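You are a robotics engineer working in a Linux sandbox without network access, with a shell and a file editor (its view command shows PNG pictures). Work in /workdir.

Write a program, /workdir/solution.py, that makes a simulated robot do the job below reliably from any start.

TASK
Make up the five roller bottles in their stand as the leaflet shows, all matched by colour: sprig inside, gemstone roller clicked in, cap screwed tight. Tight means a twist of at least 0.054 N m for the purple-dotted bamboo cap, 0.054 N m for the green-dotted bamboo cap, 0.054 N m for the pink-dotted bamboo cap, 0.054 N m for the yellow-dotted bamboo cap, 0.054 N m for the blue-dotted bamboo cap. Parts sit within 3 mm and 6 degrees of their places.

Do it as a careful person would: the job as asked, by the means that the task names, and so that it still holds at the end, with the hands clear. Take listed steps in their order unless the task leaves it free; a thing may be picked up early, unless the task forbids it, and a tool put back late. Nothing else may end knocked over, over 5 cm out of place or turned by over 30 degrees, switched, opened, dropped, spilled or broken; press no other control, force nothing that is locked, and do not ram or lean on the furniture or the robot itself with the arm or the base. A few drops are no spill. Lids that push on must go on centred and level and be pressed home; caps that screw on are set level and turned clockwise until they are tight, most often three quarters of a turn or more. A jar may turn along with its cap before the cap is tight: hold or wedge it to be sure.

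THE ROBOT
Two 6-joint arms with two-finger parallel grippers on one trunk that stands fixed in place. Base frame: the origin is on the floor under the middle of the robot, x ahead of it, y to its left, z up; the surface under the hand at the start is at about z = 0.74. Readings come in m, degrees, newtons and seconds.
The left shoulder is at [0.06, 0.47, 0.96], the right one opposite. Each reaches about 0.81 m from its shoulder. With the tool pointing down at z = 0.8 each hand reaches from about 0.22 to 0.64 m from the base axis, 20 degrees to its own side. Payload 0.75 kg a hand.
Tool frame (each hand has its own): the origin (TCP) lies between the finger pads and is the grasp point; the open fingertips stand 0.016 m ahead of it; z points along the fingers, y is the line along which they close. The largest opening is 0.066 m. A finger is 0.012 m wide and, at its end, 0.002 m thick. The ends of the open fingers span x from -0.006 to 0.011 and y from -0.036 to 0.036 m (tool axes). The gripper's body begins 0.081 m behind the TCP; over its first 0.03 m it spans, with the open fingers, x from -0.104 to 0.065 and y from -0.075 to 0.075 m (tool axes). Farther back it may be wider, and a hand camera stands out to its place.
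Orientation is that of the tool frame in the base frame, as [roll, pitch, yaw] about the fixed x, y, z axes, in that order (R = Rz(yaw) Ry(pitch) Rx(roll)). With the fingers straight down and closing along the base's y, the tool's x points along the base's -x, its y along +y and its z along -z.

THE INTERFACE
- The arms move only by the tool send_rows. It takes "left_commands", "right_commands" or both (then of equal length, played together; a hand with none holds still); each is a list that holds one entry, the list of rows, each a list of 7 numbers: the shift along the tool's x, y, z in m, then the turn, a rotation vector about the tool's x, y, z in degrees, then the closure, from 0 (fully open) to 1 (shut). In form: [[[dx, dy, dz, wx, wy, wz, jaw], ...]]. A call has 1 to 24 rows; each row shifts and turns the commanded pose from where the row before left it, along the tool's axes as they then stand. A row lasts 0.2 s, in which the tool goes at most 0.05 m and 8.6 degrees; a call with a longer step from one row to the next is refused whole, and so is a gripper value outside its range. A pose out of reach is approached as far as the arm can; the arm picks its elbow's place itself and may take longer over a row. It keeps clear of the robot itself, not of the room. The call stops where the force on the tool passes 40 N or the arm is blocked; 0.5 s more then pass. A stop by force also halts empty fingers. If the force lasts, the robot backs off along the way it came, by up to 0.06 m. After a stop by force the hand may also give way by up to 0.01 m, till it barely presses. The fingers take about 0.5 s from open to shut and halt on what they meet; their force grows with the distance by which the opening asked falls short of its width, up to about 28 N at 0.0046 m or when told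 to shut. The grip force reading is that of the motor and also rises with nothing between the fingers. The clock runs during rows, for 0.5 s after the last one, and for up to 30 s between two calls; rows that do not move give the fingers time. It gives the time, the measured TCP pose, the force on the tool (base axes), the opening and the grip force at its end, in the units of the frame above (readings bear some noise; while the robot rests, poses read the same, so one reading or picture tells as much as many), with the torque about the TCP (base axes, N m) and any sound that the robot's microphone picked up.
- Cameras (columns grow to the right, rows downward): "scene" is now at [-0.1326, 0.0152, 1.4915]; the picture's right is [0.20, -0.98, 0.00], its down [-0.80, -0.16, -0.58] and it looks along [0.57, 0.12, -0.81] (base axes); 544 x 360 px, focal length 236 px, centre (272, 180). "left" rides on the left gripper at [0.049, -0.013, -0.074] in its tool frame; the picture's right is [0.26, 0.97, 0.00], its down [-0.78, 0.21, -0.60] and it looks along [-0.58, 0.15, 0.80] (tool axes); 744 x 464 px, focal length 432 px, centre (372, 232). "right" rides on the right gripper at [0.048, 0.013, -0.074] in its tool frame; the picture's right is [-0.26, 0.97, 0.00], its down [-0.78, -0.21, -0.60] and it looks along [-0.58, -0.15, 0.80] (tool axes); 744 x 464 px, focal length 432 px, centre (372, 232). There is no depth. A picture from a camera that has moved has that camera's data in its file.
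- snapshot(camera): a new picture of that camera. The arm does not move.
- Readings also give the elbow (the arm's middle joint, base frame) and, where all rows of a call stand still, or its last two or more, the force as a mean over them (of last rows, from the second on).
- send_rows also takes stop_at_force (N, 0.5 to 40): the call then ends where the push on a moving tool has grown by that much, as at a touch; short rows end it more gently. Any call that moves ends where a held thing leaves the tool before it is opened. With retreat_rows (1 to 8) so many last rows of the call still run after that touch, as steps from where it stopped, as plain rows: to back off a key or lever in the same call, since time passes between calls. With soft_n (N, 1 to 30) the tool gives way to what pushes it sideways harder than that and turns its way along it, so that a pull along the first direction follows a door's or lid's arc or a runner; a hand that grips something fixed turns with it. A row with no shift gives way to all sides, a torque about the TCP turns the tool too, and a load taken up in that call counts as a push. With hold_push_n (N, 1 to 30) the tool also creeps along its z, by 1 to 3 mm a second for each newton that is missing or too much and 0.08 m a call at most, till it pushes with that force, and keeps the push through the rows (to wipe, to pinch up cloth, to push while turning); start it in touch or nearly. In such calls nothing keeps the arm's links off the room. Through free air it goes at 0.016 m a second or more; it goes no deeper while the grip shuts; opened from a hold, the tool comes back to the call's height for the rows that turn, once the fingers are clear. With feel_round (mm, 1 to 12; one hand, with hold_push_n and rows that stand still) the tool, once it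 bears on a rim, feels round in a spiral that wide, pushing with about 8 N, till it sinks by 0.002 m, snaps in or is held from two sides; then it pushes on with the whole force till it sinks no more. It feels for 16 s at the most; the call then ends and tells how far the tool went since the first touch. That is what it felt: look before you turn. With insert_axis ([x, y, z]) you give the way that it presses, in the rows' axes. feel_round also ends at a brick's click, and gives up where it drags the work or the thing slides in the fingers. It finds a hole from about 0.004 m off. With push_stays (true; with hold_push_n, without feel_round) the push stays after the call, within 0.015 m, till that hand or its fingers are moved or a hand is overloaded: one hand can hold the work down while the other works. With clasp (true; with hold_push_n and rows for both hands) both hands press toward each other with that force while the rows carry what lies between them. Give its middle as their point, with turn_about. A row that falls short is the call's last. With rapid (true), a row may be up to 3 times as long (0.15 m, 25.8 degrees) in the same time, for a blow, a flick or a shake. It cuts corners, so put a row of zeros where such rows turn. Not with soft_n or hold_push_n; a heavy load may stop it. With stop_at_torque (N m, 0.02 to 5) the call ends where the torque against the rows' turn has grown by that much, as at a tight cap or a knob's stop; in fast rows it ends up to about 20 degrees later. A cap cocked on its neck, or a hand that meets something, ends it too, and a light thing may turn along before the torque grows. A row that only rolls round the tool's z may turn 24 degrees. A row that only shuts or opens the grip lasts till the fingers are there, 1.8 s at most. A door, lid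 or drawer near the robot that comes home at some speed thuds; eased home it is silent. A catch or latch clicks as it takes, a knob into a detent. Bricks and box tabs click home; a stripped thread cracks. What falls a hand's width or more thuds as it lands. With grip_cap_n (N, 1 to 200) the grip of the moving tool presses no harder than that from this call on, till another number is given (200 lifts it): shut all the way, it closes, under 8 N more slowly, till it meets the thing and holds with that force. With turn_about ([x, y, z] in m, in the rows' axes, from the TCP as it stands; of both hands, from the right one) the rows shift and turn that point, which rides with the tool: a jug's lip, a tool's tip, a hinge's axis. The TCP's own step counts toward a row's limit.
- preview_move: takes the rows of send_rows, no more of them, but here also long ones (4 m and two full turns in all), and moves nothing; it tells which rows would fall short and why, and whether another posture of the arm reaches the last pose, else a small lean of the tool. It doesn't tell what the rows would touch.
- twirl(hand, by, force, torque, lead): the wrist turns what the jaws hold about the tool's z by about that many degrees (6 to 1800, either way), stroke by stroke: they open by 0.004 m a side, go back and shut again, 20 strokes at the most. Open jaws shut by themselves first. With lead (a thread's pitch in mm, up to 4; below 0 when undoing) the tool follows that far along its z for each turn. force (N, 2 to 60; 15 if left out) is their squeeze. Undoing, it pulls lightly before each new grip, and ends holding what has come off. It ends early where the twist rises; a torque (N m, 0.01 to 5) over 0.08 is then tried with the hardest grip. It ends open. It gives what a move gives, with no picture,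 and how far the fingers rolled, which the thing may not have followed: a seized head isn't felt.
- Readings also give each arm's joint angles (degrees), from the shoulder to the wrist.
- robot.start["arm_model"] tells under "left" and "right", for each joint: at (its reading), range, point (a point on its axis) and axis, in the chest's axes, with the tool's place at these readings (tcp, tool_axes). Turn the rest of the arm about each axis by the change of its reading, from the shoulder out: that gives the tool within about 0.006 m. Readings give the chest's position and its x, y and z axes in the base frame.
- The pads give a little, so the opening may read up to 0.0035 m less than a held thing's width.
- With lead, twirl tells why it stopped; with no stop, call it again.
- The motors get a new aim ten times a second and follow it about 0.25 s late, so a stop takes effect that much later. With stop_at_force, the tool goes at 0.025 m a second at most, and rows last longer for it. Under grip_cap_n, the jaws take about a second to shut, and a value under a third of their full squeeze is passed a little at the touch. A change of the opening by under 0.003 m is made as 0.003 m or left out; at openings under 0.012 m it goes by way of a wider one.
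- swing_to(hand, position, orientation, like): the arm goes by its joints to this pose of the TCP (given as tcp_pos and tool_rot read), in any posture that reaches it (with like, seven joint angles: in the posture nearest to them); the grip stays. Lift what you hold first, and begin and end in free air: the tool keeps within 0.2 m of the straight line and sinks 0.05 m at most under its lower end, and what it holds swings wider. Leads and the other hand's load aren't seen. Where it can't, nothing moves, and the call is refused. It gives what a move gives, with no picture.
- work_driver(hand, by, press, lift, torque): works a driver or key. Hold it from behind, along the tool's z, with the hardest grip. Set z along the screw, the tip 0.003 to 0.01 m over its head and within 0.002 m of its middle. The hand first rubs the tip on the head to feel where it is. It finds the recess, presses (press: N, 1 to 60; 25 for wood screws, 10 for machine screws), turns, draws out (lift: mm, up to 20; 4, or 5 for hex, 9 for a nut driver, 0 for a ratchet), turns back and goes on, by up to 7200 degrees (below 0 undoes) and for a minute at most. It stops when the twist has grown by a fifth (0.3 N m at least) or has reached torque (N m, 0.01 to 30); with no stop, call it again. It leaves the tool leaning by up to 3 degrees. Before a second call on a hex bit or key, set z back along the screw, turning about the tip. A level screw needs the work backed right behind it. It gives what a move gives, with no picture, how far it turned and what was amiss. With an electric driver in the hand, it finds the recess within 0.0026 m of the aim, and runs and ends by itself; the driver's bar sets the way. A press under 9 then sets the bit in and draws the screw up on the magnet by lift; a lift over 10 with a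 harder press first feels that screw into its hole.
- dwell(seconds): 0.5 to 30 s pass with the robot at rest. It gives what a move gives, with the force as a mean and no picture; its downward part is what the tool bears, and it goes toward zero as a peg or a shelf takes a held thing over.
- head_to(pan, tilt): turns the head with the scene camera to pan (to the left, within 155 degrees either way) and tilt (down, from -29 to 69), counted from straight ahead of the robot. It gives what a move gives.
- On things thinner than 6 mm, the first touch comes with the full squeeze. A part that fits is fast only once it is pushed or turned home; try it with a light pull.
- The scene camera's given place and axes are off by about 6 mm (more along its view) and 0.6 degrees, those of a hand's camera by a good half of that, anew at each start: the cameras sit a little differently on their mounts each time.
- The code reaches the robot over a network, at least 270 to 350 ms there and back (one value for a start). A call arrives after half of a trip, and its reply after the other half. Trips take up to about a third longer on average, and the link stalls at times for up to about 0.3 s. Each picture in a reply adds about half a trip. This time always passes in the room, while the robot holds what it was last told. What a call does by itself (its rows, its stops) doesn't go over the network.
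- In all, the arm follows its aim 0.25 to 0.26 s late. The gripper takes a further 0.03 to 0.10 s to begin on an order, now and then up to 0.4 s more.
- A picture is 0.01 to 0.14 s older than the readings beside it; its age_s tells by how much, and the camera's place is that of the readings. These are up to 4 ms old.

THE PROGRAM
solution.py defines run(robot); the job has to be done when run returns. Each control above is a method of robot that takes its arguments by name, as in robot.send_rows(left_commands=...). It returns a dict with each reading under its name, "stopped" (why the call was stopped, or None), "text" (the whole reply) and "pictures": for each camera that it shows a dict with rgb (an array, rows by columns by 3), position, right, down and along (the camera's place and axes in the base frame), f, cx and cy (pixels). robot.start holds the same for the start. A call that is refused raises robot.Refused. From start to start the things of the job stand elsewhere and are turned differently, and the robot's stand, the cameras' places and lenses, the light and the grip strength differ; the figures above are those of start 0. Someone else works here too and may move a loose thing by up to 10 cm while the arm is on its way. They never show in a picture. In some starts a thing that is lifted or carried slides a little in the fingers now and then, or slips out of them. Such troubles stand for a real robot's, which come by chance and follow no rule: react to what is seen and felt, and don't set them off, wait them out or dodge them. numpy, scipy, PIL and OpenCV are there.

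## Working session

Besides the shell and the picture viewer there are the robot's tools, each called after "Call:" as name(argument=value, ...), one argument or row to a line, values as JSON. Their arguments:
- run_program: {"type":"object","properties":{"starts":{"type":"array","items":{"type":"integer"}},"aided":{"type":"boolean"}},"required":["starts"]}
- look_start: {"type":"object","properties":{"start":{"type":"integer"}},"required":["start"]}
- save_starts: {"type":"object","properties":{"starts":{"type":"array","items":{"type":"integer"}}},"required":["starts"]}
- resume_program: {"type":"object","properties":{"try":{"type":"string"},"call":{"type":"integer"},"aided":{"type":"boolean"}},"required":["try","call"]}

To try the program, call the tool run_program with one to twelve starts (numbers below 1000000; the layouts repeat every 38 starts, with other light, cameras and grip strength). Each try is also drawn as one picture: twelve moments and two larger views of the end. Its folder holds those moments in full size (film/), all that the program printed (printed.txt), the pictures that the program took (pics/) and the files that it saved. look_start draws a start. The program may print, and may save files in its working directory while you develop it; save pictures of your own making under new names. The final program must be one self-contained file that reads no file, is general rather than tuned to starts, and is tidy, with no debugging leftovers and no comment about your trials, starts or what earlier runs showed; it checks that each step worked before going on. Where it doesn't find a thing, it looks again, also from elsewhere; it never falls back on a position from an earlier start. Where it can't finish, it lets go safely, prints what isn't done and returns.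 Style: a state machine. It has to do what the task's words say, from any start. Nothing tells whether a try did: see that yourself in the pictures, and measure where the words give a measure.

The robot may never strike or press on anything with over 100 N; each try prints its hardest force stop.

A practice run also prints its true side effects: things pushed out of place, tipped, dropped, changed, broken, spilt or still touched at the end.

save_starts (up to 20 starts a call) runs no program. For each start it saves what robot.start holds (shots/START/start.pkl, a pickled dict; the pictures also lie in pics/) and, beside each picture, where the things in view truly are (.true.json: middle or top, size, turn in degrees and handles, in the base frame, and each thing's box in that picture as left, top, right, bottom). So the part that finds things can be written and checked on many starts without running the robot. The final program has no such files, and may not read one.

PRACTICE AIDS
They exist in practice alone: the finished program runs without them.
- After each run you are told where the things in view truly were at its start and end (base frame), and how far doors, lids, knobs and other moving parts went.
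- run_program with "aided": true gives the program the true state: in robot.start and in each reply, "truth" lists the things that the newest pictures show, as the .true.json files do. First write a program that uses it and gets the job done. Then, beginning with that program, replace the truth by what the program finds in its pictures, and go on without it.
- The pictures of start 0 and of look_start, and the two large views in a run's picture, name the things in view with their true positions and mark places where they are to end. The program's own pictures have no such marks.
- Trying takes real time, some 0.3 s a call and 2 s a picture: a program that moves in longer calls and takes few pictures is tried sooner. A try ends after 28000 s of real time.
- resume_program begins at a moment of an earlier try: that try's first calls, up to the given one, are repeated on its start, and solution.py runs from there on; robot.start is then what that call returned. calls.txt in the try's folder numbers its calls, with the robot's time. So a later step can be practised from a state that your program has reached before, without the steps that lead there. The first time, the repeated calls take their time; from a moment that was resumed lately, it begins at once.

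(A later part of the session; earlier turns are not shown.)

```bash
cd /workdir; cat src/b_board.py src/d_shape.py
```

```text
# ---------------------------------------------------------------- pictures and the work board
# Places are given in the board's frame: origin in the middle of its top, x away from the robot, y to the left.

BOARD_TOP, TABLE, CELL = 0.749, -0.009, 0.02
BOARD = (np.array([-0.14, -0.32, TABLE]), np.array([0.14, 0.32, 0.0]))
STAND = (np.array([0.008, -0.122, 0.0]), np.array([0.072, 0.122, 0.028]))
SPRIG_STRIP = (np.array([-0.09, 0.116, 0.0]), np.array([-0.06, 0.3, 0.018]))
ROLLER_STRIP = (np.array([-0.09, -0.3, 0.0]), np.array([-0.06, -0.116, 0.012]))


class Picture:
    """A picture with its camera's pose (columns: right, down, along)."""

    def __init__(self, data):
        self.rgb = np.ascontiguousarray(data["rgb"])
        self.f, self.centre = data["f"], np.array([data["cx"], data["cy"]]) - 0.5
        u, _, v = np.linalg.svd(np.array([data["right"], data["down"], data["along"]]).T)
        self.given = self.T = pose(u @ v, data["position"])

    def project(self, points):
        p = (np.asarray(points) - self.T[:3, 3]) @ self.T[:3, :3]
        return p[..., :2] / np.maximum(p[..., 2:], 1e-3) * self.f + self.centre

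    def lines(self, uv):
        d = (np.asarray(uv, float) - self.centre) / self.f
        return np.concatenate([d, np.ones_like(d[..., :1])], -1)

    def rays(self, uv):
        return self.lines(uv) @ self.T[:3, :3].T

    def on_level(self, uv, z):
        d = self.rays(uv)
        return self.T[:3, 3] + d * ((z - self.T[2, 3]) / np.minimum(d[..., 2:], -1e-3))

    def within(self, uv, margin=0):
        h, w = self.rgb.shape[:2]
        return (uv[..., 0] >= margin) & (uv[..., 0] <= w - 1 - margin) & (uv[..., 1] >= margin) & (uv[..., 1] <= h - 1 - margin)


def sample(image, uv):
    """Bilinear values of an image at any array of pixel places."""
    flat = np.asarray(uv, np.float32).reshape(-1, 2)
    n = len(flat)
    flat = np.concatenate([flat, np.zeros((-n % 1024, 2), np.float32)]).reshape(-1, 1024, 2)
    out = cv2.remap(image, flat, None, cv2.INTER_LINEAR, borderMode=cv2.BORDER_REPLICATE)
    return out.reshape((-1,) + image.shape[2:])[:n].reshape(np.shape(uv)[:-1] + image.shape[2:])


def box_hit(origin, rays, box):
    """How far along each ray the box is met (inf where it is missed)."""
    with np.errstate(divide="ignore", invalid="ignore"):
        a, b = (box[0] - origin) / rays, (box[1] - origin) / rays
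    near, far = np.minimum(a, b).max(-1), np.maximum(a, b).min(-1)
    return np.where((near <= far) & (near > 0), near, np.inf)


def blue_mask(rgb):
    s = cv2.GaussianBlur(rgb.astype(np.float32), (0, 0), 1.2) + 3
    return (s[..., 2] > 1.12 * s[..., 0]) & (s[..., 2] > 60) & (s[..., 1] > 1.04 * s[..., 0])


def shows_board(origin, rays):
    """Which rays end on the board's bare top."""
    seen = np.isfinite(box_hit(origin, rays, BOARD))
    for box in (STAND, SPRIG_STRIP, ROLLER_STRIP):
        seen &= ~np.isfinite(box_hit(origin, rays, box))
    return seen


def find_board(picture):
    """The board's pose in the base frame from a head picture, and how well it matched (0 to 1)."""
    step = 0.004
    x, y = np.meshgrid(np.arange(0.05, 0.9, step), np.arange(-0.85, 0.85, step), indexing="ij")
    uv = picture.project(np.stack([x, y, np.full_like(x, BOARD_TOP)], -1))
    s = picture.rgb.astype(np.float32) + 8
    blueness = np.clip(np.log(s[..., 2] / s[..., 0]) / 0.2, -1, 1) * np.clip((s[..., 2] - 50) / 50, 0, 1)
    seen = sample(blueness, uv) * picture.within(uv).astype(np.float32)
    u, v = np.meshgrid(np.arange(-58, 59) * step, np.arange(-98, 99) * step, indexing="ij")
    best = (-1.0, None)
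    for yaw in range(-16, 17, 2):
        p = np.stack([u, v, 0 * u], -1) @ rot_z(yaw)
        eye = np.array([-0.5, 0.0, 0.7])
        model = np.where(shows_board(eye, p - eye), 1.0, -1.0) * ((abs(p[..., 0]) < 0.165) & (abs(p[..., 1]) < 0.345))
        score = cv2.matchTemplate(seen, model.astype(np.float32), cv2.TM_CCORR) / np.abs(model).sum()
        i, j = np.unravel_index(score.argmax(), score.shape)
        if score[i, j] > best[0]:
            best = (float(score[i, j]), pose(rot_z(yaw), [x[i + 58, 0], y[0, j + 98], BOARD_TOP]))
    return best[1], best[0]


def grid_points(picture, blue):
    """Points on the board's pale grid lines, with the lines' normals in the picture."""
    area = cv2.erode(blue.astype(np.uint8), np.ones((9, 9), np.uint8)) > 0
    if area.sum() < 3000:
        return np.zeros((0, 2)), np.zeros((0, 2))
    g = cv2.GaussianBlur(np.log(picture.rgb.astype(np.float32) @ np.float32([0.5, 0.4, 0.1]) + 5), (0, 0), 1.5)
    gx, gy = cv2.Sobel(g, -1, 1, 0, scale=1 / 8), cv2.Sobel(g, -1, 0, 1, scale=1 / 8)
    xx, yy, xy = (cv2.Sobel(g, -1, a, b, scale=1 / 4) for a, b in ((2, 0), (0, 2), (1, 1)))
    spread = np.hypot((xx - yy) / 2, xy)
    weight = np.clip(spread - (xx + yy) / 2, 0, 0.02) * area
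    c, s, total = (cv2.GaussianBlur(a * weight, (0, 0), 2.5) for a in ((yy - xx) / 2, -xy, spread))
    angle = 0.5 * np.arctan2(s, c)
    nx, ny = np.cos(angle), np.sin(angle)
    curve = xx * nx * nx + 2 * xy * nx * ny + yy * ny * ny
    shift = -(gx * nx + gy * ny) / np.minimum(curve, -1e-6)
    ok = area & (curve < -4 * np.median(abs(xy[area]))) & (abs(shift) < 0.55) & (np.hypot(c, s) > 0.75 * total)
    v, u = np.nonzero(ok)
    normals = np.c_[nx[ok], ny[ok]]
    return np.c_[u, v] + normals * shift[ok][:, None], normals


def fit_grid(picture, blue, rough):
    """The camera's pose from the grid, up to whole cells, with its information matrix; None if it isn't clear."""
    uv, normals = grid_points(picture, blue)
    if len(uv) < 300:
        return None
    R, c = picture.T[:3, :3], picture.T[:3, 3].copy()
    d = picture.lines(uv)
    planes = np.cross(d, np.c_[-normals[:, 1], normals[:, 0], 0 * uv[:, 0]])
    planes /= np.linalg.norm(planes, axis=1)[:, None]
    for scale in (0.12, 0.08, 0.05, 0.03, 0.03, 0.02, 0.02) if rough else (None,):
        W = planes @ R.T
        along = (abs(W[:, 1]) < abs(W[:, 0])).astype(int)
        r = W[np.arange(len(W)), along]
        if scale:
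            J, w = np.cross(W, np.eye(3)[along]), 1 / (1 + (r / scale) ** 2) ** 2
            R = from_rotvec(np.degrees(np.linalg.solve(J.T @ (J * w[:, None]) + 1e-3 * np.eye(3), -J.T @ (w * r)))) @ R
    keep = (abs(r) < 0.07) & ((d @ R.T)[:, 2] < -0.25)
    d, k = d[keep], 1 - along[keep]
    i = np.arange(len(d))
    if min((k == 0).sum(), (k == 1).sum()) < 100:
        return None
    if rough:
        D = d @ R.T
        heights = c[2] + np.arange(-0.03, 0.03, 0.0005)
        waves = np.exp(2j * np.pi * heights[:, None] * (D[i, k] / -D[:, 2]) / CELL)
        phases = np.stack([waves[:, k == 0].sum(1), waves[:, k == 1].sum(1)], 1)
        best = abs(phases).sum(1).argmax()
        found = -np.angle(phases[best]) * CELL / 2 / np.pi
        c = np.r_[found + np.round((c[:2] - found) / CELL) * CELL, heights[best]]
    for scale in (5, 4, 3, 3, 2, 2, 1.5, 1, 0.7, 0.5, 0.5):
        D = d @ R.T
        N = np.zeros((len(D), 3))
        N[i, k], N[:, 2] = c[2], np.round((c[k] - c[2] * D[i, k] / D[:, 2]) / CELL) * CELL - c[k]
        pixels = picture.f / np.linalg.norm((N @ R)[:, :2], axis=1)
        J = np.zeros((len(D), 6))
        J[:, :3], J[i, 3 + k], J[:, 5] = np.cross(D, N), -D[:, 2], D[i, k]
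        J *= pixels[:, None]
        r = (N * D).sum(1) * pixels
        w = 1 / (1 + (r / scale) ** 2) ** 2
        H = J.T @ (J * w[:, None])
        step = np.linalg.solve(H + 1e-3 * np.eye(6), -J.T @ (w * r))
        R, c = from_rotvec(np.degrees(step[:3])) @ R, c + step[3:]
    if min((abs(r[k == 0]) < 1).mean(), (abs(r[k == 1]) < 1).mean()) < 0.75:
        return None
    return pose(R, c), H


def whole_cells(picture, blue, T):
    """The shift by whole cells at which the board's outline fits the picture; None if no shift stands out."""
    v, u = np.mgrid[2:picture.rgb.shape[0]:4, 2:picture.rgb.shape[1]:4]
    free = v < 90 + 0.9 * np.maximum(0, 240 - abs(u - 372) * 1.2) + 260 * (abs(u - 372) < 120)
    u, v = u[free], v[free]
    rays = picture.lines(np.c_[u, v]) @ T[:3, :3].T
    shifts = [np.array([i, j, 0]) * CELL for i in range(-2, 3) for j in range(-2, 3)]
    wrong = np.array([(shows_board(T[:3, 3] + s, rays) != blue[v, u]).sum() for s in shifts])
    first, second = np.argsort(wrong)[:2]
    return shifts[first] if wrong[second] - wrong[first] > 60 else None


class Calibration:
    """Where a hand and its camera truly are for given readings: joint offsets, camera mount and arm base."""

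    SPREAD = np.array([2.0] * 6 + [0.4] * 3 + [3.5] * 3 + [0.5, 0.5, 1.0] + [15.0, 15.0, 2.0])
    FLOOR = np.diag(np.r_[np.full(3, np.radians(0.03)), np.full(3, 0.00015)] ** 2)

    def __init__(self, side, board, mount):
        self.side, self.board, self.given_mount = side, board, mount
        self.views, self.errors, self.doubt = [], np.zeros(0), self.SPREAD
        self.use(np.zeros(18))

    def use(self, x):
        self.x, self.offsets = x, x[:6]
        self.mount = pose(np.eye(3), x[9:12] / 1000) @ self.given_mount @ pose(from_rotvec(x[6:9]), np.zeros(3))
        about = SHOULDER[self.side]
        R = from_rotvec(x[12:15])
        self.from_base = inverse(self.board) @ pose(R, about - R @ about + x[15:18] / 1000)
        self.to_base = inverse(self.from_base)
        self.shoulder = apply(self.from_base, about)

    def tool(self, q):
        return self.from_base @ forward(self.side, q + self.offsets)

    def joints(self, T):
        return [q - self.offsets for q in joints_for(self.side, self.to_base @ T)]

    def learn(self, picture, q):
        """Adds what the grid in a picture tells; True if it was of use."""
        blue = blue_mask(picture.rgb)
        rough = len(self.views) < 5
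        picture.T = self.tool(q) @ self.mount
        fit = fit_grid(picture, blue, rough)
        if fit is None:
            return False
        T, H = fit
        if rough:
            shift = whole_cells(picture, blue, T)
            if shift is None:
                return False
            T[:3, 3] += shift
        self.views.append((q, T, np.linalg.cholesky(np.linalg.inv(np.linalg.inv(H) * 2.0 + self.FLOOR)).T))
        self.refit()
        return True

    def misfit(self, x):
        self.use(x)
        seen = np.array([view[1] for view in self.views])
        model = np.array([self.tool(view[0]) for view in self.views]) @ self.mount
        turns = Rotation.from_matrix(model[:, :3, :3] @ seen[:, :3, :3].transpose(0, 2, 1)).as_rotvec()
        return np.einsum("nij,nj->ni", np.array([view[2] for view in self.views]), np.c_[turns, model[:, :3, 3] - seen[:, :3, 3]])

    def refit(self):
        x = self.x.copy()
        for scale in (100.0, 20.0, 6.0, 4.0) if len(self.views) < 8 else (6.0, 4.0):
            r = self.misfit(x)
            J = np.stack([(self.misfit(x + step * 1e-3) - r).ravel() / 1e-3 for step in np.eye(18)], 1)
            w = np.repeat(1 / (1 + (r * r).sum(1) / scale ** 2), 6)
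            prior = 1 / self.SPREAD ** 2
            H = J.T @ (J * w[:, None]) + np.diag(prior)
            x = x - np.linalg.solve(H, J.T @ (w * r.ravel()) + prior * x)
        self.errors = np.linalg.norm(self.misfit(x), axis=1)
        self.doubt = np.sqrt(np.diag(np.linalg.inv(H)))


# ---------------------------------------------------------------- the hand's shape

def along_edges(corners, spacing):
    """Points along the lines between successive corners."""
    corners = np.asarray(corners, float)
    return np.vstack([np.linspace(a, b, int(np.linalg.norm(b - a) / spacing) + 2)[:-1] for a, b in zip(corners, corners[1:])] + [corners[-1:]])


def box_skin(low, high, spacing):
    axes = [np.linspace(a, b, int((b - a) / spacing) + 2) for a, b in zip(low, high)]
    points = np.stack(np.meshgrid(*axes), -1).reshape(-1, 3)
    return points[((points == low) | (points == high)).any(1)]


FINGER = np.vstack([along_edges(edge, 5.0) for edge in (
    [(-22, 4, -72), (-31, 3, -42), (-1, 0, 16), (9, 0, 16), (17, 2, -25), (27, 3, -38), (27, 4, -52)],
    [(-25, 28, -72), (-31, 28, -42), (-27, 26, -32), (-1, 2, 16), (9, 2, 16), (17, 23, -25), (27, 28, -38), (27, 28, -52), (20, 28, -72)],
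    [(4, 2, 16), (-4, 26, -32)])]) / 1000
BODY = np.vstack([box_skin(low, high, 16.0) for low, high in (
    ((-36, -77, -98), (22, 77, -72)), ((22, -77, -100), (33, 77, -95)), ((38, -24, -94), (65, 24, -70)),
    ((-34, -32, -215), (32, 32, -98)), ((-104, -40, -155), (-34, 40, -92)))]) / 1000


def hand_points(width):
    """Points on the hand, tool axes; the fingers' come first."""
    finger = FINGER + [0, width / 2, 0]
    return np.vstack([finger, finger * [1, -1, 1], BODY])


SKIN = np.r_[np.zeros(2 * len(FINGER)), np.full(len(BODY), 0.005)]
```

```bash
cd /workdir; cat src/e_see.py
```

```text
# ---------------------------------------------------------------- the parts and how they look

COLOURS = {"purple": (0.22, 0.55), "green": (-0.5, -0.58), "pink": (0.55, 0.27), "yellow": (0.13, -1.15), "blue": (-0.42, 0.55)}
STAND_TOP, HOLE_FLOOR, HOLE_X, DOT_X = 0.028, 0.006, 0.005, -0.02
STAND_BOX = (np.array([-0.032, -0.122, 0.0]), np.array([0.032, 0.122, STAND_TOP]))
SLOT_Y = {colour: 0.092 - 0.046 * i for i, colour in enumerate(COLOURS)}
CIRCLE = np.stack([np.cos(np.arange(20) * np.pi / 10), np.sin(np.arange(20) * np.pi / 10)], 1) * 1.008


class Kind:
    """A body of revolution as convex pieces: (look, rings), a ring being (height above the foot, radius) in mm."""

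    def __init__(self, name, length, radius, looks, pieces, mark, rest_tilt=0.0):
        self.name, self.length, self.radius, self.looks, self.rest_tilt = name, length / 1000, radius / 1000, looks, rest_tilt
        self.mark = (mark - length / 2) / 1000
        clouds = [np.vstack([np.c_[CIRCLE * r, np.full(len(CIRCLE), h - length / 2)] for h, r in rings]) / 1000 for _, rings in pieces]
        ends = np.cumsum([0] + [len(cloud) for cloud in clouds])
        self.points = np.vstack(clouds)
        self.pieces = [(looks.index(look), cloud[:, 2].mean(), slice(a, b)) for (look, _), cloud, a, b in zip(pieces, clouds, ends, ends[1:])]


BOTTLE = Kind("bottle", 88, 11.5, ("oil", "colour"), [("oil", [(3, 9), (50, 9)]), ("colour", [(56, 11.6), (69, 11.6)])], 62.5)
SPRIG = Kind("sprig", 62, 3.2, ("stem", "colour"), [("stem", [(0, 0.8), (22, 0.8)]), ("colour", [(22, 2.2), (27, 3.1), (52, 3.0), (60, 1.7)])], 42)
ROLLER = Kind("roller", 22, 7.2, ("white", "colour"), [
    ("white", [(0, 4.5), (1, 5), (8, 5)]), ("white", [(8, 7.5), (10, 7.5)]), ("white", [(10, 6.8), (16.5, 6.8), (18.5, 5.2)]),
    ("colour", [(18.5, 4.7), (20, 3.9), (21.3, 2.5), (22, 0.5)])], 11, rest_tilt=4.0)
CAP = Kind("cap", 30, 11.5, ("bamboo", "colour", "hollow"), [
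    ("hollow", [(-0.01, 8.2)]), ("bamboo", [(0, 11.5), (29, 11.5), (30, 10.5)]), ("colour", [(30.01, 8)])], 15)
DOT = Kind("dot", 0, 7.25, ("dot colour",), [("dot colour", [(0, 7.25)])], 0)


class Thing:
    """A part: its middle and its axis from the foot (the end that goes in first) to the top."""

    def __init__(self, kind, colour, centre, axis):
        self.kind, self.colour, self.centre, self.axis = kind, colour, np.asarray(centre, float), unit(axis)

    def __str__(self):
        return f"{self.colour or 'a'} {self.kind.name}"

    def at(self, height):
        return self.centre + self.axis * (height - self.kind.length / 2)

    @property
    def foot(self):
        return self.at(0.0)

    @property
    def lies(self):
        return abs(self.axis[2]) < 0.7

    def carried(self, T):
        return Thing(self.kind, self.colour, apply(T, self.centre), T[:3, :3] @ self.axis)

    def points(self):
        x, y, z = self.axis if self.axis[2] >= 0 else -self.axis
        k = 1 / (1 + z)
        return self.kind.points @ np.array([[1 - k * x * x, -k * x * y, -x], [-k * x * y, 1 - k * y * y, -y], self.axis]) + self.centre


def ground(points):
    """The height of the table, the board or its strips under these points."""
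    points = np.asarray(points)
    z = np.full(points.shape[:-1], TABLE)
    for low, high in (BOARD, SPRIG_STRIP, ROLLER_STRIP):
        z = np.where(((points[..., :2] > low[:2]) & (points[..., :2] < high[:2])).all(-1), high[2], z)
    return z


def level(heading):
    return np.array([np.cos(np.radians(heading)), np.sin(np.radians(heading)), 0.0])


def bearing(v):
    return np.degrees(np.arctan2(v[1], v[0]))


def lying(kind, colour, place, heading, floor):
    axis = level(heading) - UP * np.tan(np.radians(kind.rest_tilt))
    return Thing(kind, colour, [place[0], place[1], floor + kind.radius], axis)


def standing(kind, colour, place, floor, way=1.0):
    return Thing(kind, colour, [place[0], place[1], floor + kind.length / 2], UP * way)


def tints(rgb):
    """Log ratios red/green and blue/green, which hardly change with the light, and the log brightness."""
    logs = np.log(np.asarray(rgb, np.float32) + 6)
    return logs[..., 0] - logs[..., 1], logs[..., 2] - logs[..., 1], logs[..., 1]


def likeness(look, red, blue, light):
    """How much pixels look like a material; about 1 more on it than beside it."""
    if look == "colour":
        return np.max([likeness(colour, red, blue, light) for colour in COLOURS], 0)
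    if look.startswith("dot "):
        return 0.7 * likeness(look[4:], red, blue, light) + 0.9 * (light + blue * (COLOURS[look[4:]][1] > 0))
    if look in COLOURS:
        r, b = COLOURS[look]
        size = (r * r + b * b) ** 0.5
        along, across = (red * r + blue * b) / size ** 2, abs(red * b - blue * r) / size
        least = 0.45 if look == "yellow" else 0.3
        return np.clip((along - least) / (0.8 - least), 0, 1) * np.clip(2.2 - across / 0.12, 0, 1) * np.clip((light - 2.9) / 0.4, 0, 1)
    if look == "bamboo":
        return 0.7 * np.clip((-blue - 0.15 - 0.8 * abs(red - 0.15)) / 0.25, 0, 1.2) + 0.7 * (light + red)
    if look == "white":
        return 1.2 * (light + np.minimum(0, np.minimum(red, blue))) - 2.0 * np.minimum(abs(red - blue), 0.3)
    if look == "hollow":
        return -0.6 * light - likeness("colour", red, blue, light)
    if look == "oil":
        return 1.6 * np.clip(-blue - 0.7 * red, 0.0, 0.5)
    return np.clip(-blue - red, 0, 0.6) - 0.5 * light


def hidden_by_fingers(picture):
    mask = np.zeros(picture.rgb.shape[:2], np.uint8)
    for side in (1, -1):
        for piece in FINGER[FINGER[:, 2] >= -0.0255], FINGER[FINGER[:, 2] <= -0.0245]:
            uv = picture.project(apply(picture.tool, (piece + [0, picture.width / 2, 0]) * [1, side, 1]))
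            cv2.fillConvexPoly(mask, cv2.convexHull(np.clip(uv, -5000, 5000).astype(np.int32)), 1)
    return cv2.dilate(mask, np.ones((9, 9), np.uint8))


def blurred(image, sigma):
    return cv2.GaussianBlur(image, (0, 0), sigma).reshape(image.shape)


class Patch:
    """The part of a picture round a thing, resampled to a fixed scale and filtered so that outlines stand out."""

    def __init__(self, picture, thing, reach, pixel, edge):
        self.picture, self.eye = picture, picture.T[:3, 3]
        zoom = max(0.03, (thing.centre - self.eye) @ picture.T[:3, 2]) / picture.f / pixel
        uv = picture.project(thing.points()) * zoom
        limit = np.array(picture.rgb.shape[1::-1]) * zoom
        corner = np.clip(uv.min(0) - reach / pixel, 0, limit - 8)
        size = tuple(int(v) for v in np.clip(uv.max(0) + reach / pixel, corner + 8, limit) - corner)
        warp = np.c_[np.eye(2) * zoom, -corner]
        self.zoom, self.corner, self.edge = zoom, corner, edge / pixel
        rgb = picture.rgb if zoom > 0.7 else blurred(picture.rgb, 0.4 / zoom)
        self.rgb = cv2.warpAffine(rgb, warp, size, borderMode=cv2.BORDER_REPLICATE)
        self.valid = (cv2.warpAffine(picture.hidden, warp, size, borderValue=1) == 0).astype(np.float32)[..., None]
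        self.spread = [blurred(self.valid, self.edge * k) + 1e-4 for k in (0.25, 1.0)]
        seen = tints(self.rgb)
        looks = [look.replace("colour", thing.colour or "colour") for look in thing.kind.looks]
        self.evidence = self.outlines(np.stack([likeness(look, *seen) for look in looks], -1).astype(np.float32))
        self.inks = [tuple(row) for row in np.eye(4)]

    def outlines(self, image):
        image = image * self.valid
        return self.valid * (blurred(image, self.edge * 0.25) / self.spread[0] - blurred(image, self.edge) / self.spread[1])

    def draw(self, thing, points):
        canvas = np.zeros_like(self.evidence)
        uv = (np.clip(self.picture.project(points) * self.zoom - self.corner, -2000, 2000) * 16).astype(np.int32)
        eye_height = (self.eye - thing.centre) @ thing.axis
        for look, _, span in sorted(thing.kind.pieces, key=lambda piece: -abs(piece[1] - eye_height)):
            cv2.fillConvexPoly(canvas, cv2.convexHull(uv[span]), self.inks[look], cv2.LINE_8, 4)
        if thing.kind is BOTTLE:
            rings = [cv2.convexHull(ring) for ring in np.split(uv[-2 * len(CIRCLE):], 2)]
            if abs(eye_height - BOTTLE.mark) > 0.0065:
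                cv2.fillConvexPoly(canvas, rings[int(eye_height > BOTTLE.mark)], (0, 0.15, 0, 0), cv2.LINE_8, 4)
            area, through = cv2.intersectConvexConvex(*(ring.astype(np.float32) for ring in rings))
            if area > 0:
                cv2.fillConvexPoly(canvas, through.astype(np.int32), (0, 0, 0, 0), cv2.LINE_8, 4)
        return canvas

    def score(self, thing, points):
        return float(np.vdot(self.draw(thing, points), self.evidence))

    def agreement(self, thing):
        """Sums over the thing's outline: model times picture, model squared, picture squared."""
        model = self.outlines(self.draw(thing, thing.points()))
        near = blurred(abs(model), self.edge * 0.7) > 0.03
        return np.array([np.vdot(model, self.evidence), np.vdot(model, model), np.vdot(self.evidence * near, self.evidence)])


class Sight:
    """A thing as several pictures show it."""

    def __init__(self, pictures, thing, fine=True, reach=0.016):
        scale = (0.006, 0.0004, 0.0014) if fine else (reach, 0.001, 0.0035)
        self.patches = [Patch(picture, thing, *scale) for picture in pictures]
        self.step = scale[2] * 0.7

    def score(self, thing):
        points = thing.points()
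        return sum(patch.score(thing, points) for patch in self.patches)

    def match(self, thing):
        """0 to 1: how well the outlines agree, less where they are faint."""
        both, model, seen = sum(patch.agreement(thing) for patch in self.patches) + 1e-6
        return float(both / np.sqrt(model * seen) * np.clip(both / model / 0.35, 0, 1))

    def fit(self, thing, shifts, turns=(), about=None):
        """The pose that fits best, shifted along and turned about the given axes."""
        about = thing.centre if about is None else about
        shifts, turns = np.reshape(shifts, (-1, 3)), np.reshape(turns, (-1, 3)) / (0.4 * max(thing.kind.length, 0.01))

        def posed(x):
            w = x[len(shifts):] @ turns
            centre, axis = thing.centre - about, thing.axis
            if len(turns):
                R = cv2.Rodrigues(w)[0]
                centre, axis = R @ centre, R @ axis
            return Thing(thing.kind, thing.colour, about + centre + x[:len(shifts)] @ shifts, axis)

        n = len(shifts) + len(turns)
        x = np.zeros(n)
        for step in (self.step, -0.5 * self.step):
            options = {"initial_simplex": x + np.vstack([np.zeros(n), np.eye(n)]) * step, "xatol": 0.08 * self.step, "fatol": np.inf, "maxfev": 30 * n}
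            x = minimize(lambda v: -self.score(posed(v)), x, method="Nelder-Mead", options=options).x
        return posed(x)

    def settle(self, thing):
        """The best pose of a thing that rests level at its present height."""
        return self.fit(thing, np.eye(3)[:2], [UP] if thing.lies else [])


def views_of(thing, pictures, most=5):
    """The nearest pictures that show the thing clear of the fingers."""
    points = np.vstack([thing.at(thing.kind.length / 2 + thing.kind.mark) + np.vstack([np.eye(3), -np.eye(3)]) * 0.006])
    good = []
    for picture in pictures:
        uv = picture.project(points)
        if picture.within(uv, 4).all() and not picture.hidden[uv[:, 1].astype(int), uv[:, 0].astype(int)].any():
            good.append(picture)
    def cost(picture):
        ray = picture.T[:3, 3] - points.mean(0)
        end_on = thing.kind in (BOTTLE, SPRIG) and abs(unit(ray) @ thing.axis) > 0.93
        return np.linalg.norm(ray) + 0.2 * end_on

    return sorted(good, key=cost)[:most]


def from_above(pictures, window, height, front=0.0, pixel=0.0025):
    """The pictures laid on a surface and seen from above, each grid point moved by `front` toward the camera."""
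    x, y = np.meshgrid(*(np.arange(a, b, pixel) for a, b in zip(*window)), indexing="ij")
    grid = np.stack([x, y, 0 * x], -1)
    grid[..., 2] = height(grid)
    layers = []
    for picture in pictures:
        toward = (picture.T[:3, 3] - grid) * [1, 1, 0]
        uv = picture.project(grid + toward * (front / (np.linalg.norm(toward, axis=-1, keepdims=True) + 1e-6)))
        valid = picture.within(uv, 2) & (sample(picture.hidden, uv) == 0)
        if valid.any():
            layers.append((tints(sample(blurred(picture.rgb, 1.0), uv)), valid.astype(np.float32)))
    return grid, layers


def spots(view, look, radius, most):
    """Places where a blob of that look and size stands out all round in all the pictures, the clearest first."""
    grid, layers = view
    size = radius / (grid[1, 0, 0] - grid[0, 0, 0])
    ring = [np.round(level(heading)[:2] * size * 1.9).astype(int) for heading in range(0, 360, 45)]
    total, count = np.zeros(grid.shape[:2], np.float32), 0.5
    for seen, valid in layers:
        weight = blurred(valid, size * 0.45)
        image = blurred(likeness(look, *seen).astype(np.float32) * valid, size * 0.45) / (weight + 1e-3)
        rise = np.sort([(image - np.roll(image, step, (0, 1))) * np.roll(weight, step, (0, 1)) for step in ring], 0)[:4].mean(0)
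        weight = valid * blurred(valid, size) ** 4
        total, count = total + weight * np.sqrt(np.clip(rise, 0, 0.5)), count + weight
    total = blurred(total / count, size * 0.3)
    peaks = (total == cv2.dilate(total, np.ones((5, 5), np.uint8))) & (total > 0.1)
    return grid[peaks][np.argsort(-total[peaks])[:most]]


def best_pose(kind, colour, spot, upright, pictures):
    """The resting pose that fits best round a spot, and how well it matches."""
    guesses = rest_guesses(kind, colour, spot, upright)
    pictures = views_of(guesses[0], pictures, 4)
    if not pictures:
        return guesses[0], 0.0
    sight = Sight(pictures, guesses[0], fine=False, reach=0.02 + kind.length * (kind.mark > 0 and not upright))
    thing = sight.settle(max(guesses, key=sight.score))
    if not upright:
        guesses = sorted(rest_guesses(kind, colour, thing.at(kind.length / 2 + kind.mark), upright), key=sight.score)[-3:]
        thing = max([thing] + [sight.settle(guess) for guess in guesses], key=sight.score)
    if sight.match(thing) < 0.25:
        return thing, 0.0
    return refined(thing, pictures)


def refined(thing, pictures):
    sight, options = Sight(pictures, thing), [thing]
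    if thing.kind in (ROLLER, CAP):
        options.append(Thing(thing.kind, thing.colour, thing.centre, thing.axis * ([-1, -1, 1] if thing.lies else -1)))
    thing = max((sight.settle(option) for option in options), key=sight.score)
    if thing.lies or thing.kind is CAP:
        thing = true_rest(thing, pictures)
    return thing, Sight(pictures, thing, fine=False).match(thing)


def rest_guesses(kind, colour, spot, upright):
    """The ways in which a thing whose mark shows at that spot may rest."""
    floor = float(ground(spot))
    near = [spot + np.array([i, j, 0]) * 0.35 * kind.radius for i in range(-3, 4) for j in range(-3, 4) if i * i + j * j < 11]
    near.sort(key=lambda place: np.linalg.norm(place - spot))
    if upright:
        return [standing(kind, colour, place, 0.0 if kind is SPRIG else ground(place)) for place in near]
    guesses = [lying(kind, colour, spot - level(heading) * kind.mark, heading, floor) for heading in range(0, 360, 20)]
    for guess in guesses:
        guess.centre[2] += ground(guess.centre) - floor
    return guesses + [standing(kind, colour, place, floor, way) for place in near[:9] for way in (1, -1) if kind is CAP]


def true_rest(thing, pictures):
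    """A thing on an edge or against another rests higher or aslant: frees its pose where that fits clearly better."""
    pictures = views_of(thing, pictures)
    rays = np.array([unit(picture.T[:3, 3] - thing.centre) for picture in pictures])
    if len(rays) < 2 or (rays @ rays.T).min() > 0.96:
        return thing
    across = unit(np.cross(thing.axis, UP if thing.lies else level(0)))
    turns = [across, np.cross(across, thing.axis)]
    free = Sight(pictures, thing, fine=False).fit(thing, np.eye(3), turns)
    sight = Sight(pictures, free)
    free = sight.fit(free, np.eye(3), turns)
    differs = abs(free.centre[2] - thing.centre[2]) > 0.0015 or abs(np.arcsin(free.axis[2]) - np.arcsin(thing.axis[2])) > 0.12
    return free if differs and sight.score(free) > 1.1 * sight.score(thing) else thing


def search(kind, colour, pictures, window, most):
    """Things of a kind that the pictures show in a window (low and high corner), each with its match, the best first."""
    found = []
    for upright in (True, False) if kind in (BOTTLE, SPRIG) else (False,):
        height = kind.length / 2 + kind.mark if upright else kind.radius
        view = from_above(pictures, window, lambda grid: height + (0.0 if upright and kind is SPRIG else ground(grid)), kind.radius * upright)
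        for spot in spots(view, colour if kind in (BOTTLE, SPRIG) else kind.looks[0], max(kind.radius, 0.005), most):
            if any(np.linalg.norm(thing.centre - spot) < kind.radius for thing, match in found if match > 0.6):
                continue
            found.append(best_pose(kind, colour, spot, upright, pictures))
    kept = []
    for thing, match in sorted(found, key=lambda pair: -pair[1]):
        sunk = kind is not SPRIG and thing.centre[2] < ground(thing.centre) + 0.3 * kind.radius
        if not sunk and all(np.linalg.norm(thing.centre - other.centre) > 1.6 * kind.radius for other, _ in kept):
            kept.append((thing, match))
    return kept


def still_there(thing, pictures):
    """A resting thing's pose, looked for right where it is expected, and how well it matches."""
    pictures = views_of(thing, pictures)
    if not pictures:
        return thing, 0.0
    thing = Sight(pictures, thing, fine=False).settle(thing)
    thing = Sight(pictures, thing).settle(thing)
    return thing, Sight(pictures, thing, fine=False).match(thing)


def in_hand(held, picture):
    """The pose (tool axes) in which the picture shows a held part, and how well it matches."""
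    thing, y = held.carried(picture.tool), picture.tool[:3, 1]
    across = unit(np.cross(y, thing.at(thing.kind.length / 2 + thing.kind.mark) - picture.T[:3, 3]))
    shifts = [y, across] + [np.cross(across, y)] * (thing.kind is BOTTLE)
    for fine in (False, True):
        thing = Sight([picture], thing, fine).fit(thing, shifts, [y], thing.at(thing.kind.length * 0.7))
    return thing.carried(inverse(picture.tool)), Sight([picture], thing, fine=False).match(thing)


def colour_of(thing, pictures):
    """The colour of a roller's ball or a cap's dot; None where too little of it shows."""
    votes = np.zeros(len(COLOURS))
    for patch in Sight(views_of(thing, pictures), thing).patches:
        inside = cv2.erode(patch.draw(thing, thing.points())[..., 1], np.ones((3, 3))) * patch.valid[..., 0] > 0.5
        seen = tints(patch.rgb[inside])
        votes += [likeness(colour, *seen).sum() for colour in COLOURS]
    second, first = np.sort(votes)[-2:]
    return list(COLOURS)[votes.argmax()] if first > 40 and first > 4 * second else None


def stand_dot(stand, colour):
    return Thing(DOT, colour, apply(stand, [DOT_X, SLOT_Y[colour], STAND_TOP]), UP)


def fit_stand(stand, pictures, fine=True):
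    """The stand's pose from those of its dots that show near their expected places, and how many did."""
    expected, seen = [], []
    for colour in COLOURS:
        dot = stand_dot(stand, colour)
        views = views_of(dot, pictures, 4)
        if views:
            found = dot if fine else Sight(views, dot, fine=False).settle(dot)
            sight = Sight(views, found)
            found = sight.settle(found)
            if sight.match(found) > 0.42:
                expected.append(dot.centre)
                seen.append(found.centre)
    if not seen:
        return stand, 0
    a, b = np.array(expected) - np.mean(expected, 0), np.array(seen) - np.mean(seen, 0)
    R = rot_z(np.degrees(np.cross(a, b)[:, 2].sum() / ((a * a).sum() + 2e-4)))
    return pose(R, np.mean(seen, 0) - R @ np.mean(expected, 0)) @ stand, len(seen)


def find_stand(pictures, window):
    """The stand's pose from its row of dots; None if it doesn't show."""
    view = from_above(pictures, window, lambda grid: STAND_TOP)
    dots = [(colour, spot) for colour in COLOURS for spot in spots(view, "dot " + colour, 0.006, 6)]
    best = (2, None)
    for (one, a), (other, b) in itertools.combinations(dots, 2):
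        span = SLOT_Y[one] - SLOT_Y[other]
        if span and abs(np.linalg.norm(a - b) - span) < 0.006:
            R = rot_z(bearing(a - b) - 90)
            stand = pose(R, a - R @ [DOT_X, SLOT_Y[one], STAND_TOP])
            count = sum(np.linalg.norm(stand_dot(stand, colour).centre - spot) < 0.005 for colour, spot in dots)
            best = max(best, (count, stand), key=lambda pair: pair[0])
    if best[1] is None:
        return None
    stand, count = fit_stand(best[1], pictures, fine=False)
    return stand if count >= 2 else None


def find_leaflet(pictures):
    """The leaflet's lower front edge: a pose at its middle (x into the leaflet) and half its width; None if there is none."""
    grid, layers = from_above(pictures, ((0.145, -0.38), (0.3, 0.38)), lambda grid: TABLE)
    pale = sum(valid * (abs(red - blue) < 0.22) for (red, blue, _), valid in layers) / (sum(valid for _, valid in layers) + 1e-3)
    mask = cv2.morphologyEx((pale > 0.6).astype(np.uint8), cv2.MORPH_OPEN, np.ones((5, 15), np.uint8))
    columns = np.nonzero(mask.any(0))[0]
    if len(columns) < 60:
        return None
    edge = grid[mask.argmax(0)[columns], columns]
    pairs = [np.polyfit(edge[[i, i + 40], 1], edge[[i, i + 40], 0], 1) for i in range(0, len(edge) - 40, 3)]
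    on_line = max((abs(np.polyval(line, edge[:, 1]) - edge[:, 0]) < 0.004 for line in pairs), key=np.sum)
    line, ends = np.polyfit(edge[on_line, 1], edge[on_line, 0], 1), edge[on_line][[0, -1], 1]
    half = max(np.ptp(ends) / 2, 0.42 - np.ptp(ends) / 2)
    return pose(rot_z(-np.degrees(np.arctan(line[0]))), [np.polyval(line, ends.mean()) - 0.003, ends.mean(), TABLE]), half
```

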